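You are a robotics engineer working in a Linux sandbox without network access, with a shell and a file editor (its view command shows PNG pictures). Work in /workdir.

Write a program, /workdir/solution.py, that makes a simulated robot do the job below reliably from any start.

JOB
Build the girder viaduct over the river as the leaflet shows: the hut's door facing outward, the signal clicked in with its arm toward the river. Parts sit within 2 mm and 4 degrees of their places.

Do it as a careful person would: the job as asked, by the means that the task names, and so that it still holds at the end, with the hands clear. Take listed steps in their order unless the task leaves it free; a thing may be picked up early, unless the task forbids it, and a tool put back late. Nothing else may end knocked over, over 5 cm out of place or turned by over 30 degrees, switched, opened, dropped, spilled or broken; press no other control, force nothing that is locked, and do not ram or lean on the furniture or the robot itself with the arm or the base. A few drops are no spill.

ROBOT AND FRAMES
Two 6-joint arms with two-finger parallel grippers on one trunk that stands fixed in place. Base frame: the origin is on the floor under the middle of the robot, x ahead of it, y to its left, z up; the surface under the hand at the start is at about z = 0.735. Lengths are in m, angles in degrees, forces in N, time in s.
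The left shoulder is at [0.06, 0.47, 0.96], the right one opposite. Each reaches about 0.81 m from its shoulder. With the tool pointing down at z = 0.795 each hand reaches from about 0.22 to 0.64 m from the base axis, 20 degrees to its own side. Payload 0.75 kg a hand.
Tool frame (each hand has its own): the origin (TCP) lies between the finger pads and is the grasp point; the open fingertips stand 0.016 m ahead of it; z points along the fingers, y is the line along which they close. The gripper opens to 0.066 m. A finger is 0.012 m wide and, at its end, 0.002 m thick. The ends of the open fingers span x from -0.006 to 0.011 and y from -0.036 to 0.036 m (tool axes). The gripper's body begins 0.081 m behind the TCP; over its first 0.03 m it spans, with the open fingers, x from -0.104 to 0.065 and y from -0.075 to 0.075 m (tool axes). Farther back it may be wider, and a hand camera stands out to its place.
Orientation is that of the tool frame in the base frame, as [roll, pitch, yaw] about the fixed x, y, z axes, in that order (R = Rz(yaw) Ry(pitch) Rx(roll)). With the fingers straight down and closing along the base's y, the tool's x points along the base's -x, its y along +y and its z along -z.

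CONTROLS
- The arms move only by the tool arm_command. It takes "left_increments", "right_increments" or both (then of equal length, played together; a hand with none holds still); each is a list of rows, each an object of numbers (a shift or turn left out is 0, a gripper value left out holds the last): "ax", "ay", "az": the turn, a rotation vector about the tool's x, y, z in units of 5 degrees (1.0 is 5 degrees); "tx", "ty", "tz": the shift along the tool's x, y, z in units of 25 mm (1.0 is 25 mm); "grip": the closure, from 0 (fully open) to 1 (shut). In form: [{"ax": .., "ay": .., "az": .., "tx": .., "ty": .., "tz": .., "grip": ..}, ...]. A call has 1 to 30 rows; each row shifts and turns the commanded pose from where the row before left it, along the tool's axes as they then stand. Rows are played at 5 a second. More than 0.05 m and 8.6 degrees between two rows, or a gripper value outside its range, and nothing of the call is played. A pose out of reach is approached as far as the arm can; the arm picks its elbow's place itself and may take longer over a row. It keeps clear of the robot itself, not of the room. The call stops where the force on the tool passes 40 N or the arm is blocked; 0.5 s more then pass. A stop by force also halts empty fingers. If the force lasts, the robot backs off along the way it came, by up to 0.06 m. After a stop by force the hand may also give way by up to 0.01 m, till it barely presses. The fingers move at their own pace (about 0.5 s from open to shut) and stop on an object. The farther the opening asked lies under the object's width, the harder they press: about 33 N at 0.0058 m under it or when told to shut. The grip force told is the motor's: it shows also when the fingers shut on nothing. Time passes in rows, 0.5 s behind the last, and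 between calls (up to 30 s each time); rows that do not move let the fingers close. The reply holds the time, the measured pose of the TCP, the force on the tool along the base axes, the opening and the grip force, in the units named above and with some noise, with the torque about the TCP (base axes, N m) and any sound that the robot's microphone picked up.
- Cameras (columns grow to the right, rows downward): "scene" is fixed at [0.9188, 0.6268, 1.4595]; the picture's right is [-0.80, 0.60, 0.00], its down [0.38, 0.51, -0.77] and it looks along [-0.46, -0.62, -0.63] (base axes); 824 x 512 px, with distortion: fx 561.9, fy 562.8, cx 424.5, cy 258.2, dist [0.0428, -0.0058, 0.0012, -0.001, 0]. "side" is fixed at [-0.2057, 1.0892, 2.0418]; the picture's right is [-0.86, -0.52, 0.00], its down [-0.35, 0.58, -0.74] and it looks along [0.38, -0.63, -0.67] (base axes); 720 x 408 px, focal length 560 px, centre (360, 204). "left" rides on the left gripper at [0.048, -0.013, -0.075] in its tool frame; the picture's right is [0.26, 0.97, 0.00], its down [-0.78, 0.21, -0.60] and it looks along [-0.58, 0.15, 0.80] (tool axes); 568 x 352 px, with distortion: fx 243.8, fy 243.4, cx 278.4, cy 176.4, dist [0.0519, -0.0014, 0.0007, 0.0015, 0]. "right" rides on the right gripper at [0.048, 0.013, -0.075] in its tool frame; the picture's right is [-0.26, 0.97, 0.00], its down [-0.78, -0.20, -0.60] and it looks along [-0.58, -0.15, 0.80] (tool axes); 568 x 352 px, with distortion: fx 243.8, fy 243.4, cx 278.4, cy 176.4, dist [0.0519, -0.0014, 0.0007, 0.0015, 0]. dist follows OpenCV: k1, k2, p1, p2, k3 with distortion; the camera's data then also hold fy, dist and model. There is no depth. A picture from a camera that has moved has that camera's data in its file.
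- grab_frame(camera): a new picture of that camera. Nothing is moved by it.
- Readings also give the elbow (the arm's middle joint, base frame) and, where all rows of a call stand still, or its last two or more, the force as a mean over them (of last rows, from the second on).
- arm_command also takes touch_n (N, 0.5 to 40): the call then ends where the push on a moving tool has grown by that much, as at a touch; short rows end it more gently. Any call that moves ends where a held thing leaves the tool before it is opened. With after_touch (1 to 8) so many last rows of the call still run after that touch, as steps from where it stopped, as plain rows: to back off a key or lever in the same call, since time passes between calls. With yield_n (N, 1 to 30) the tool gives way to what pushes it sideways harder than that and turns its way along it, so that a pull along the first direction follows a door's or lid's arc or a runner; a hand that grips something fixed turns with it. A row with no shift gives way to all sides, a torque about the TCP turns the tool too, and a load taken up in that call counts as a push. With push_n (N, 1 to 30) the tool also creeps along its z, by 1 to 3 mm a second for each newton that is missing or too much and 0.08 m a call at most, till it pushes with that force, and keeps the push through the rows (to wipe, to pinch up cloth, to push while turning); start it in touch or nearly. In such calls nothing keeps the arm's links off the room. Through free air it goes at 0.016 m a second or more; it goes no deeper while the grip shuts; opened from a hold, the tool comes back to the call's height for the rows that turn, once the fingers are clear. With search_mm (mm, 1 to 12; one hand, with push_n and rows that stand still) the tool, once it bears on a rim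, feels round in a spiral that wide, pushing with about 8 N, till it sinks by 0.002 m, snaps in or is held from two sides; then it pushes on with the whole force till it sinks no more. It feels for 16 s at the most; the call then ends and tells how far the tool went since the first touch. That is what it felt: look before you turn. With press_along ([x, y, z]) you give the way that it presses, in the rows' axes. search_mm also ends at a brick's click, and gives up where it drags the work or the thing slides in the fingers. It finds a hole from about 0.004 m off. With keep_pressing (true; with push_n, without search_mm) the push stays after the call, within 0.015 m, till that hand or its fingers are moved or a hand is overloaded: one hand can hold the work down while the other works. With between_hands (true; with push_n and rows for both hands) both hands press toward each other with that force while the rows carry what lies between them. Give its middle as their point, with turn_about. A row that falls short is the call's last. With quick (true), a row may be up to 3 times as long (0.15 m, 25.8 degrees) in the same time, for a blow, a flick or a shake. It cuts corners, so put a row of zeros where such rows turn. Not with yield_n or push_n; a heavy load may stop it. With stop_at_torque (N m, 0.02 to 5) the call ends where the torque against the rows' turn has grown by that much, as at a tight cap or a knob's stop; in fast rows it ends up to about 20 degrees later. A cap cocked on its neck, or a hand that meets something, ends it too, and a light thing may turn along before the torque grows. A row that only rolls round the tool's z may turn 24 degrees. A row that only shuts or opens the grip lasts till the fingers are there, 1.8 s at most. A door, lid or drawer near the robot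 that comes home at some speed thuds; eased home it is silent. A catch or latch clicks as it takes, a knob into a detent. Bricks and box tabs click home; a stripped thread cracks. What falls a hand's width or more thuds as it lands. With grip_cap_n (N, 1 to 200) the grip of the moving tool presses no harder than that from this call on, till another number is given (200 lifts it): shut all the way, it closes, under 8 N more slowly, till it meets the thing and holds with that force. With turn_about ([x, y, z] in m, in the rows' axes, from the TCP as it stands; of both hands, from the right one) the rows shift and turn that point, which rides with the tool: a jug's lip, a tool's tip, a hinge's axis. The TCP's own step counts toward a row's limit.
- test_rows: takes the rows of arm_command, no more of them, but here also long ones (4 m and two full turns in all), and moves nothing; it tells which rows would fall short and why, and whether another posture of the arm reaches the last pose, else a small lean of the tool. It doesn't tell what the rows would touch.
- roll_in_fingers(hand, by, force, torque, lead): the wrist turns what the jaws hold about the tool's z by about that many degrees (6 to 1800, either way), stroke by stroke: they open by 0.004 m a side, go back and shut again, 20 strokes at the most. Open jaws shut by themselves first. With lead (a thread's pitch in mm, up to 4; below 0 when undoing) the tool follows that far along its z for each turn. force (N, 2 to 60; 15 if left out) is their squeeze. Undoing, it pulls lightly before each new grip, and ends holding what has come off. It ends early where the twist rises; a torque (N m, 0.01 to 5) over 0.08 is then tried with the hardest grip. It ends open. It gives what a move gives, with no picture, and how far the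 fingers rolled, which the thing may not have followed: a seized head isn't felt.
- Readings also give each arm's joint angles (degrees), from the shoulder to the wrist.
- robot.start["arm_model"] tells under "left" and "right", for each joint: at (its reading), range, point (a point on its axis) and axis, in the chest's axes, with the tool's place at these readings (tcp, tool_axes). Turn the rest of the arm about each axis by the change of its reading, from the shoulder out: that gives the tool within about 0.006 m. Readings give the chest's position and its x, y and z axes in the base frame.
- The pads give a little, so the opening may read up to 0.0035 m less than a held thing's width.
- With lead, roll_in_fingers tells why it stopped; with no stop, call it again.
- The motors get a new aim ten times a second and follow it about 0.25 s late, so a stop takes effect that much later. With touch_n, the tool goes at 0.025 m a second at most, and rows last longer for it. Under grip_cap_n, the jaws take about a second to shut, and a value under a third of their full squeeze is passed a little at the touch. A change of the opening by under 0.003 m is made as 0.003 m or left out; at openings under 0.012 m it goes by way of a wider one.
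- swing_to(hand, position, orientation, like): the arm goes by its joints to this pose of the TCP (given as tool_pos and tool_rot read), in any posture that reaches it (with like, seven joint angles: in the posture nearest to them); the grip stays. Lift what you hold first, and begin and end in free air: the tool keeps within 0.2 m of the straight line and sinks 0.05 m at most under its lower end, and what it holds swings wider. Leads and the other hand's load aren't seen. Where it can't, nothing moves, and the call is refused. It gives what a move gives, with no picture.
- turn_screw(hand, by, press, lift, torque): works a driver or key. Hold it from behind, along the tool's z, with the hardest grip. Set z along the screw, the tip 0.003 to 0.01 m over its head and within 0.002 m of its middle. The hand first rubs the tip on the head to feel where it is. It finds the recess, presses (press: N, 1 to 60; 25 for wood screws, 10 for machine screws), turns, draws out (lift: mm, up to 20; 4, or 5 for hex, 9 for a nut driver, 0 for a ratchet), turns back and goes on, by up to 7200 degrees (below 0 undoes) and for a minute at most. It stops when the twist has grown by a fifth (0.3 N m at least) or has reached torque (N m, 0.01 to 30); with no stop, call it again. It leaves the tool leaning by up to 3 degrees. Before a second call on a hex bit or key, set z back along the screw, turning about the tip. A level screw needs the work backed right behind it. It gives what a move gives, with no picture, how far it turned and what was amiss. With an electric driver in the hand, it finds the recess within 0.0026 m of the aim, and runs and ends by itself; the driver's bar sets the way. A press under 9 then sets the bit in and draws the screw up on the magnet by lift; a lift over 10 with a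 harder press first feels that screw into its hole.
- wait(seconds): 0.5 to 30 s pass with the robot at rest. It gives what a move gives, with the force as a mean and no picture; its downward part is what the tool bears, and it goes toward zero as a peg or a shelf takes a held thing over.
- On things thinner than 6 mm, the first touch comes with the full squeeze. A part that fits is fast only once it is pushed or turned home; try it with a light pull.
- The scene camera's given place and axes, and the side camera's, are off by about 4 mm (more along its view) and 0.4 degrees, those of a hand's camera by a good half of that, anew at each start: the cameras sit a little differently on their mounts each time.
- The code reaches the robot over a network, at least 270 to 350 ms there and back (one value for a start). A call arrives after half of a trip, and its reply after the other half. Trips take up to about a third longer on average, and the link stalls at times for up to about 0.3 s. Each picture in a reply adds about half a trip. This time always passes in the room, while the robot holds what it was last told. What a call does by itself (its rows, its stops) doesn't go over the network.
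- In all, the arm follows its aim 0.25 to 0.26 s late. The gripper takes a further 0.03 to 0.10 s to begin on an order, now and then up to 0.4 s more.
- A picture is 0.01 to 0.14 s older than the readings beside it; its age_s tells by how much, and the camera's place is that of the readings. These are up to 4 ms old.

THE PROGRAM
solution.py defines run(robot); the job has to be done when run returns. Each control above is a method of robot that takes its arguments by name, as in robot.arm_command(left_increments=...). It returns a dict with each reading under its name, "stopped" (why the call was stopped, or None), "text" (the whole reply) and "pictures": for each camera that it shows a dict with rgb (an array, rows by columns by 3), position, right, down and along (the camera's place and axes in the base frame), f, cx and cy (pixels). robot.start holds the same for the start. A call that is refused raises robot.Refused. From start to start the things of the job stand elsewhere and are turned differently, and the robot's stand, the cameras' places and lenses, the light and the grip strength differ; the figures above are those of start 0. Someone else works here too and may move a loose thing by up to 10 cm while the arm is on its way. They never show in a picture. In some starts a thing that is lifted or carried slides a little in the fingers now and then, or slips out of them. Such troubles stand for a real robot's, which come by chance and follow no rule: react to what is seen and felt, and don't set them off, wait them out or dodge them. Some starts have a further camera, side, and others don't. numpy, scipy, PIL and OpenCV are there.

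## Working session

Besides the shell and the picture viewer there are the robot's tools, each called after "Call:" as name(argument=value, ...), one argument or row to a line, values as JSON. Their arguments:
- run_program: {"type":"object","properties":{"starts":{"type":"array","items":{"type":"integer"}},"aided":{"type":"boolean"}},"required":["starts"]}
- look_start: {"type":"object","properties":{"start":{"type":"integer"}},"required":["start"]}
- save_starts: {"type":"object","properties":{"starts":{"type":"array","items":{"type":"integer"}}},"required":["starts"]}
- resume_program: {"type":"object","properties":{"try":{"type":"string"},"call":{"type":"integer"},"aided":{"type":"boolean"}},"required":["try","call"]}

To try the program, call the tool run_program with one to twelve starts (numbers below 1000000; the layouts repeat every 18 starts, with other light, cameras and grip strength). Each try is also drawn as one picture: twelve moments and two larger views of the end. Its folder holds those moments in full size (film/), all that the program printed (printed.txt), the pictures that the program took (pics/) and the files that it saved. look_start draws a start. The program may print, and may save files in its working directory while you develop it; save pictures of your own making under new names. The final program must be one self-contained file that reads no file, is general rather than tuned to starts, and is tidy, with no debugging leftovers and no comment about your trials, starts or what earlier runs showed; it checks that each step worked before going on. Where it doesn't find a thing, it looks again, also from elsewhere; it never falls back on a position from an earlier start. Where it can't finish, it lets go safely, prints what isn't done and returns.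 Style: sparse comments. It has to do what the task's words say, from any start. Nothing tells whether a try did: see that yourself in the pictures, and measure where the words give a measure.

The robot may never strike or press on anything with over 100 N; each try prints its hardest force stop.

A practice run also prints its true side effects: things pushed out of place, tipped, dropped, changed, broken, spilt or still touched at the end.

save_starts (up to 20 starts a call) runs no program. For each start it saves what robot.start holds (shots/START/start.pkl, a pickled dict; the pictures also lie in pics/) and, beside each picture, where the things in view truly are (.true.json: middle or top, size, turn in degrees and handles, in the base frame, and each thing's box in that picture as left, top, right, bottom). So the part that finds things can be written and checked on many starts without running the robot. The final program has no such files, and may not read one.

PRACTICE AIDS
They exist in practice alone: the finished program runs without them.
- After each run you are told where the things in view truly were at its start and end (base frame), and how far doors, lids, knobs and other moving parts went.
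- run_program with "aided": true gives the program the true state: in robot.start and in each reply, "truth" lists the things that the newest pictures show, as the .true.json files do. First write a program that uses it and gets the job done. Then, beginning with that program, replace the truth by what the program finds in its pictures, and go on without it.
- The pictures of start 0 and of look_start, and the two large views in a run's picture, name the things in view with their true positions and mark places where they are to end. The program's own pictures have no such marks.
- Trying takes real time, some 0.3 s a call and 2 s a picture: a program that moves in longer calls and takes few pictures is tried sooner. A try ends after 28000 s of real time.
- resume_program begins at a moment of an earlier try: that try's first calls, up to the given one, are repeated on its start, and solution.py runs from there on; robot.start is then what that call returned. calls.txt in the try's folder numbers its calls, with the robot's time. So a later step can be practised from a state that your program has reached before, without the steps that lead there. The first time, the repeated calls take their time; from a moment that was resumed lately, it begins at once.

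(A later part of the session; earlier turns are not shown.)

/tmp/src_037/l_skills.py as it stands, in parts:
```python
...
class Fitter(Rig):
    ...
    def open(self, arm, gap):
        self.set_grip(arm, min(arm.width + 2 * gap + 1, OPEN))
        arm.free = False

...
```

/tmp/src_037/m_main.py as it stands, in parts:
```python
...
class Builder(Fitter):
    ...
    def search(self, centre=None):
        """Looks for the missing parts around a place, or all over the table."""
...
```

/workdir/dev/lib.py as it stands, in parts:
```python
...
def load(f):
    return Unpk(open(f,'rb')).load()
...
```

Call:
run_program(
  starts=[84,85,86],
)

```text
start 84: the program ran to its end; ended at 1670 s after 757 calls; force stops 0; side effects: none; picture: runs/041_start84/film.png
truly, at the start (base frame, m): tall pier middle [0.362, 0.467, 0.78], turned -170.0 degrees; low pier middle [0.365, 0.345, 0.772], turned 24.0 degrees; abutment middle [0.585, -0.14, 0.78], turned 90.0 degrees; abutment middle [0.647, -0.247, 0.78], turned -13.0 degrees; long girder middle [0.395, 0.1, 0.757], turned -90.0 degrees; short girder middle [0.438, 0.435, 0.757], turned 157.0 degrees; short girder middle [0.4, -0.116, 0.757], turned -27.0 degrees; long girder middle [0.363, 0.19, 0.757], turned -80.0 degrees; short girder middle [0.443, 0.24, 0.757], turned -90.0 degrees; short girder middle [0.368, -0.014, 0.757], turned 81.0 degrees; long track deck middle [0.58, 0.493, 0.747], turned -180.0 degrees; short track deck middle [0.384, -0.181, 0.75], turned -7.0 degrees; short track deck middle [0.423, -0.262, 0.75], turned 5.0 degrees; brick hut middle [0.671, 0.367, 0.765], turned -75.0 degrees; semaphore signal middle [0.49, 0.348, 0.798], turned -90.0 degrees; river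 scene middle [0.555, 0.1, 0.766], turned -90.0 degrees
truly, at the end (base frame, m): tall pier middle [0.555, 0.162, 0.784], turned -90.0 degrees; low pier middle [0.554, 0.038, 0.792], turned -90.0 degrees; abutment middle [0.554, -0.058, 0.81], turned -90.0 degrees; abutment middle [0.555, 0.258, 0.81], turned 90.0 degrees; long girder middle [0.541, 0.099, 0.827], turned -90.0 degrees; short girder middle [0.569, 0.207, 0.827], turned 90.0 degrees; short girder middle [0.568, -0.007, 0.827], turned 90.0 degrees; long girder middle [0.568, 0.1, 0.827], turned 90.0 degrees; short girder middle [0.54, -0.007, 0.827], turned 90.0 degrees; long track deck middle [0.554, 0.099, 0.84], turned 91.0 degrees; short track deck middle [0.555, 0.207, 0.84], turned 90.0 degrees; short track deck middle [0.554, -0.007, 0.84], turned 90.0 degrees; brick hut middle [0.508, 0.258, 0.795], turned -90.0 degrees; semaphore signal middle [0.508, -0.051, 0.828], turned -90.0 degrees; green club t-shirt middle [0.483, -0.43, 0.765], its own corners (two of the hem, then the upper outer ends) [[0.406, -0.409, 0.737], [0.472, -0.459, 0.74], [0.471, -0.516, 0.736], [0.428, -0.341, 0.736]], the middle of its top edge [0.582, -0.455, 0.744], 18% lying open
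The viaduct is built.

start 85: the program ran to its end; ended at 1906 s after 838 calls; force stops 0; side effects: none; picture: runs/041_start85/film.png
truly, at the start (base frame, m): tall pier middle [0.45, 0.381, 0.78], turned -179.0 degrees; low pier middle [0.518, 0.374, 0.772], turned 61.0 degrees; abutment middle [0.535, -0.19, 0.78], turned 90.0 degrees; abutment middle [0.614, -0.324, 0.78], turned 166.0 degrees; long girder middle [0.345, 0.05, 0.757], turned -90.0 degrees; short girder middle [0.447, 0.476, 0.748], turned -53.0 degrees; short girder middle [0.345, -0.09, 0.757], turned -90.0 degrees; long girder middle [0.415, 0.063, 0.757], turned 99.0 degrees; short girder middle [0.311, 0.208, 0.757], turned 119.0 degrees; short girder middle [0.393, -0.09, 0.757], turned -90.0 degrees; long track deck middle [0.355, 0.33, 0.75], turned -90.0 degrees; short track deck middle [0.522, -0.301, 0.75], turned 174.0 degrees; short track deck middle [0.386, -0.236, 0.75], turned 133.0 degrees; brick hut middle [0.595, 0.333, 0.765], turned -89.0 degrees; semaphore signal middle [0.44, 0.298, 0.798], turned -90.0 degrees; river scene middle [0.505, 0.05, 0.766], turned -90.0 degrees
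truly, at the end (base frame, m): tall pier middle [0.504, 0.112, 0.784], turned -90.0 degrees; low pier middle [0.504, -0.012, 0.792], turned 90.0 degrees; abutment middle [0.505, 0.208, 0.81], turned 90.0 degrees; abutment middle [0.504, -0.108, 0.81], turned -90.0 degrees; long girder middle [0.49, 0.05, 0.827], turned -90.0 degrees; short girder middle [0.519, 0.157, 0.827], turned -91.0 degrees; short girder middle [0.491, -0.057, 0.827], turned 90.0 degrees; long girder middle [0.518, 0.05, 0.827], turned 90.0 degrees; short girder middle [0.491, 0.157, 0.827], turned -90.0 degrees; short girder middle [0.519, -0.058, 0.827], turned 90.0 degrees; long track deck middle [0.504, 0.05, 0.84], turned -90.0 degrees; short track deck middle [0.504, 0.157, 0.84], turned -90.0 degrees; short track deck middle [0.505, -0.058, 0.84], turned 89.0 degrees; brick hut middle [0.458, 0.208, 0.795], turned -90.0 degrees; semaphore signal middle [0.457, -0.101, 0.828], turned -90.0 degrees; green club t-shirt middle [0.434, -0.48, 0.765], its own corners (two of the hem, then the upper outer ends) [[0.356, -0.459, 0.737], [0.422, -0.509, 0.74], [0.421, -0.566, 0.736], [0.378, -0.391, 0.736]], the middle of its top edge [0.532, -0.505, 0.744], 18% lying open
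Trying again: the tall pier slipped out of the left hand
Trying again: the short deck slipped out of the right hand
Trying again: the right arm stopped: stopped in row 1 (right hand): the held thing left the tool; the commanded pose is now the measured one
The viaduct is built.

start 86: the program ran to its end; ended at 1715 s after 792 calls; force stops 0; side effects: none; picture: runs/041_start86/film.png
truly, at the start (base frame, m): tall pier middle [0.385, 0.393, 0.78], turned -59.0 degrees; low pier middle [0.648, 0.442, 0.772], turned -171.0 degrees; abutment middle [0.585, -0.09, 0.78], turned 90.0 degrees; abutment middle [0.49, -0.187, 0.78], turned -83.0 degrees; long girder middle [0.363, 0.22, 0.757], turned 80.0 degrees; short girder middle [0.488, 0.528, 0.757], turned -81.0 degrees; short girder middle [0.374, 0.015, 0.757], turned -92.0 degrees; long girder middle [0.636, 0.289, 0.757], turned 92.0 degrees; short girder middle [0.443, 0.29, 0.757], turned -90.0 degrees; short girder middle [0.443, 0.01, 0.757], turned -90.0 degrees; long track deck middle [0.374, 0.51, 0.75], turned 75.0 degrees; short track deck middle [0.397, -0.187, 0.75], turned 139.0 degrees; short track deck middle [0.656, -0.177, 0.75], turned 77.0 degrees; brick hut middle [0.625, 0.506, 0.765], turned -161.0 degrees; semaphore signal middle [0.49, 0.398, 0.798], turned -90.0 degrees; river scene middle [0.555, 0.15, 0.766], turned -90.0 degrees
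truly, at the end (base frame, m): tall pier middle [0.555, 0.212, 0.784], turned 90.0 degrees; low pier middle [0.555, 0.088, 0.792], turned -90.0 degrees; abutment middle [0.555, 0.308, 0.81], turned 90.0 degrees; abutment middle [0.555, -0.008, 0.81], turned -90.0 degrees; long girder middle [0.569, 0.15, 0.827], turned -90.0 degrees; short girder middle [0.569, 0.257, 0.827], turned 90.0 degrees; short girder middle [0.54, 0.043, 0.827], turned -90.0 degrees; long girder middle [0.541, 0.15, 0.827], turned 90.0 degrees; short girder middle [0.541, 0.257, 0.827], turned -90.0 degrees; short girder middle [0.568, 0.043, 0.827], turned -90.0 degrees; long track deck middle [0.555, 0.15, 0.84], turned 90.0 degrees; short track deck middle [0.555, 0.258, 0.84], turned -90.0 degrees; short track deck middle [0.554, 0.043, 0.84], turned 90.0 degrees; brick hut middle [0.508, 0.308, 0.795], turned -90.0 degrees; semaphore signal middle [0.508, 0.0, 0.828], turned -90.0 degrees; green club t-shirt middle [0.483, -0.38, 0.765], its own corners (two of the hem, then the upper outer ends) [[0.406, -0.359, 0.737], [0.472, -0.409, 0.74], [0.471, -0.466, 0.736], [0.428, -0.291, 0.736]], the middle of its top edge [0.582, -0.405, 0.744], 18% lying open
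The viaduct is built.
```

```bash
cd /workdir && cat > /tmp/g84.py <<'E'
import glob,json,re,os,numpy as np,cv2
fs=[f for f in glob.glob("runs/041_start84/pics/*.png") if re.search(r"(left|right)",f)]
fs.sort(key=lambda f:int(os.path.basename(f).split("_")[0]))
T=np.array([.541,.207,.827]); c=[]
for f in fs[-26:]:
    j=json.load(open(f[:-3]+"json")); p=T-j["position"]; l=np.array([p@j["right"],p@j["down"],p@j["along"]])
    if l[2]<.03: continue
    u,v=j["cx"]+j["f"]*l[0]/l[2], j["cy"]+j["f"]*l[1]/l[2]
    if 20<u<550 and 10<v<260 and p[0]>0.02: c.append(f)
print(len(c),[os.path.basename(f) for f in c], os.path.basename(fs[-1]))
t=[]
for f in c[-6:]:
    im=(255*(cv2.imread(f)/255)**.65).astype(np.uint8); cv2.putText(im,os.path.basename(f),(4,16),0,.55,(0,255,255),1); t.append(im)
t+=[np.zeros_like(t[0])]*(-len(t)%2)
cv2.imwrite("/tmp/g84.png",np.vstack([np.hstack(t[i:i+2]) for i in range(0,len(t),2)]))
E
python /tmp/g84.py; for d in runs/03[89]_* runs/04[01]_*; do echo "$d: $(grep -h 'Trying again' $d/printed.txt | cut -c15-70 | tr '\n' ';')"; done
```

```text
5 ['687_left.png', '695_left.png', '699_left.png', '801_left.png', '815_right.png'] 815_right.png
runs/038_start73: 
runs/038_start75: the short deck is not where it was;
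runs/038_start78: the short deck slipped out of the right hand;the short deck is not where it was;
runs/038_start79: no abutment is in sight;the hut is not where it was;
runs/038_start82: 
runs/039_start101: the short deck slipped out of the right hand;
runs/039_start105: the tall pier is not where it was;
runs/039_start106: 
runs/039_start89: the abutment is not where it was;
runs/039_start90: the tall pier is not where it was;the short girder does not go in;the short girder does not go in;
runs/040_start76: 
runs/040_start77: 
runs/040_start80: the short deck slipped out of the right hand;
runs/040_start81: 
runs/040_start92: 
runs/041_start84: 
runs/041_start85: the tall pier slipped out of the left hand;the short deck slipped out of the right hand;the right arm stopped: stopped in row 1 (right hand): th;
runs/041_start86: 
```

View /tmp/g84.png

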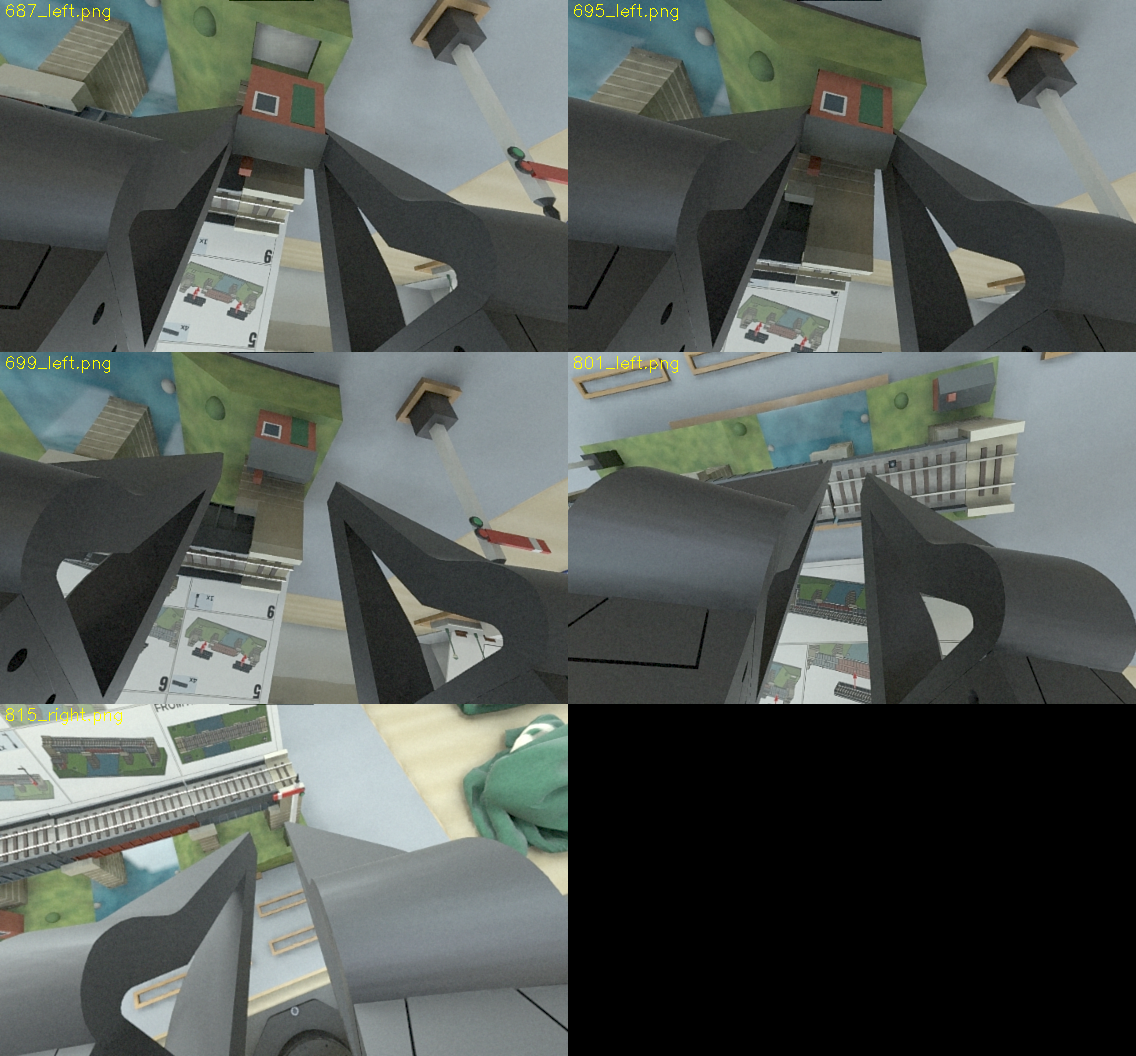

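View /workdir/runs/041_start85/film.png

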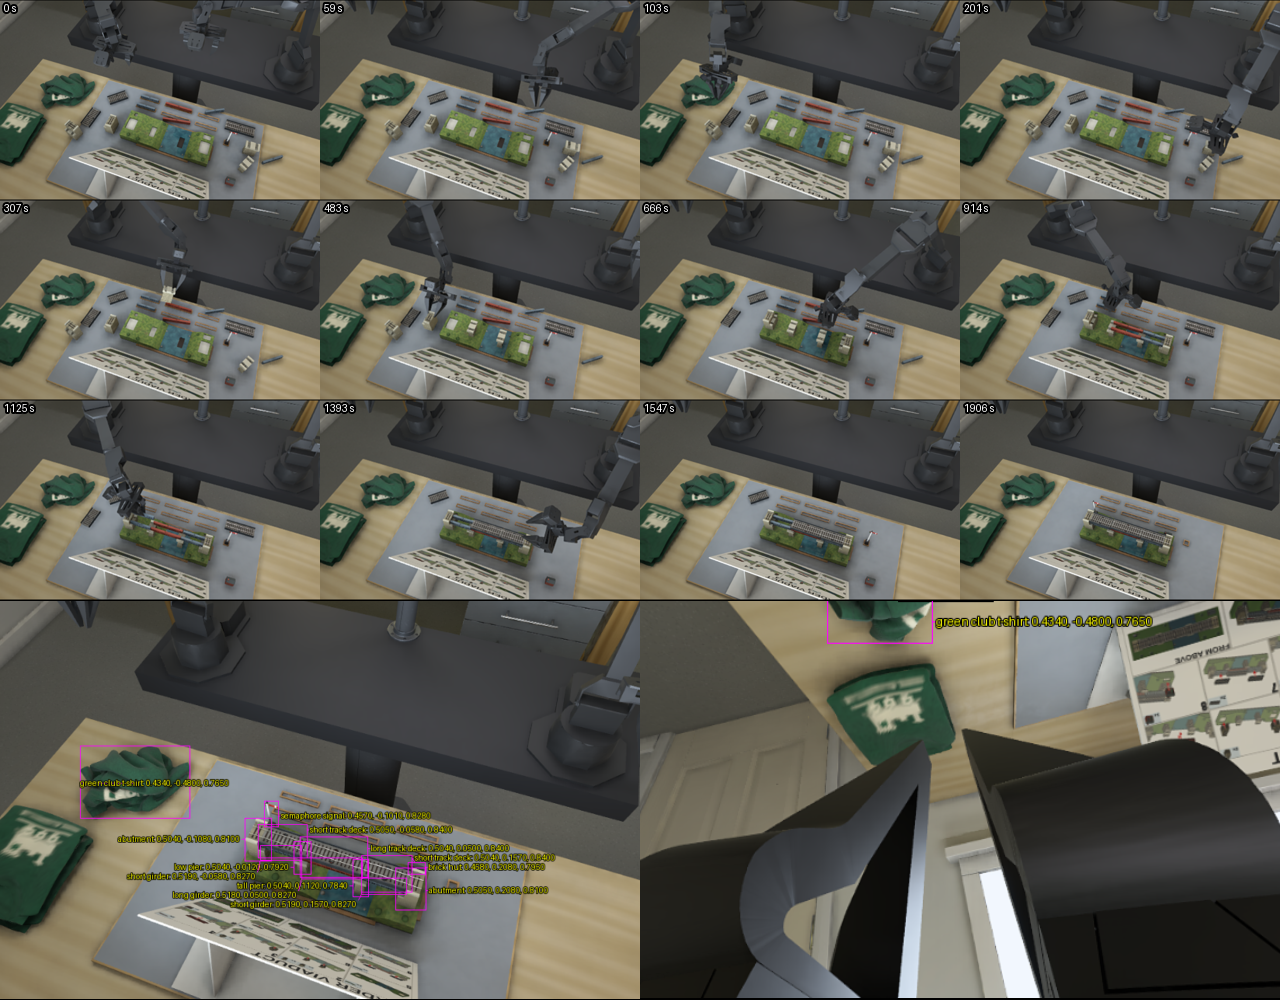

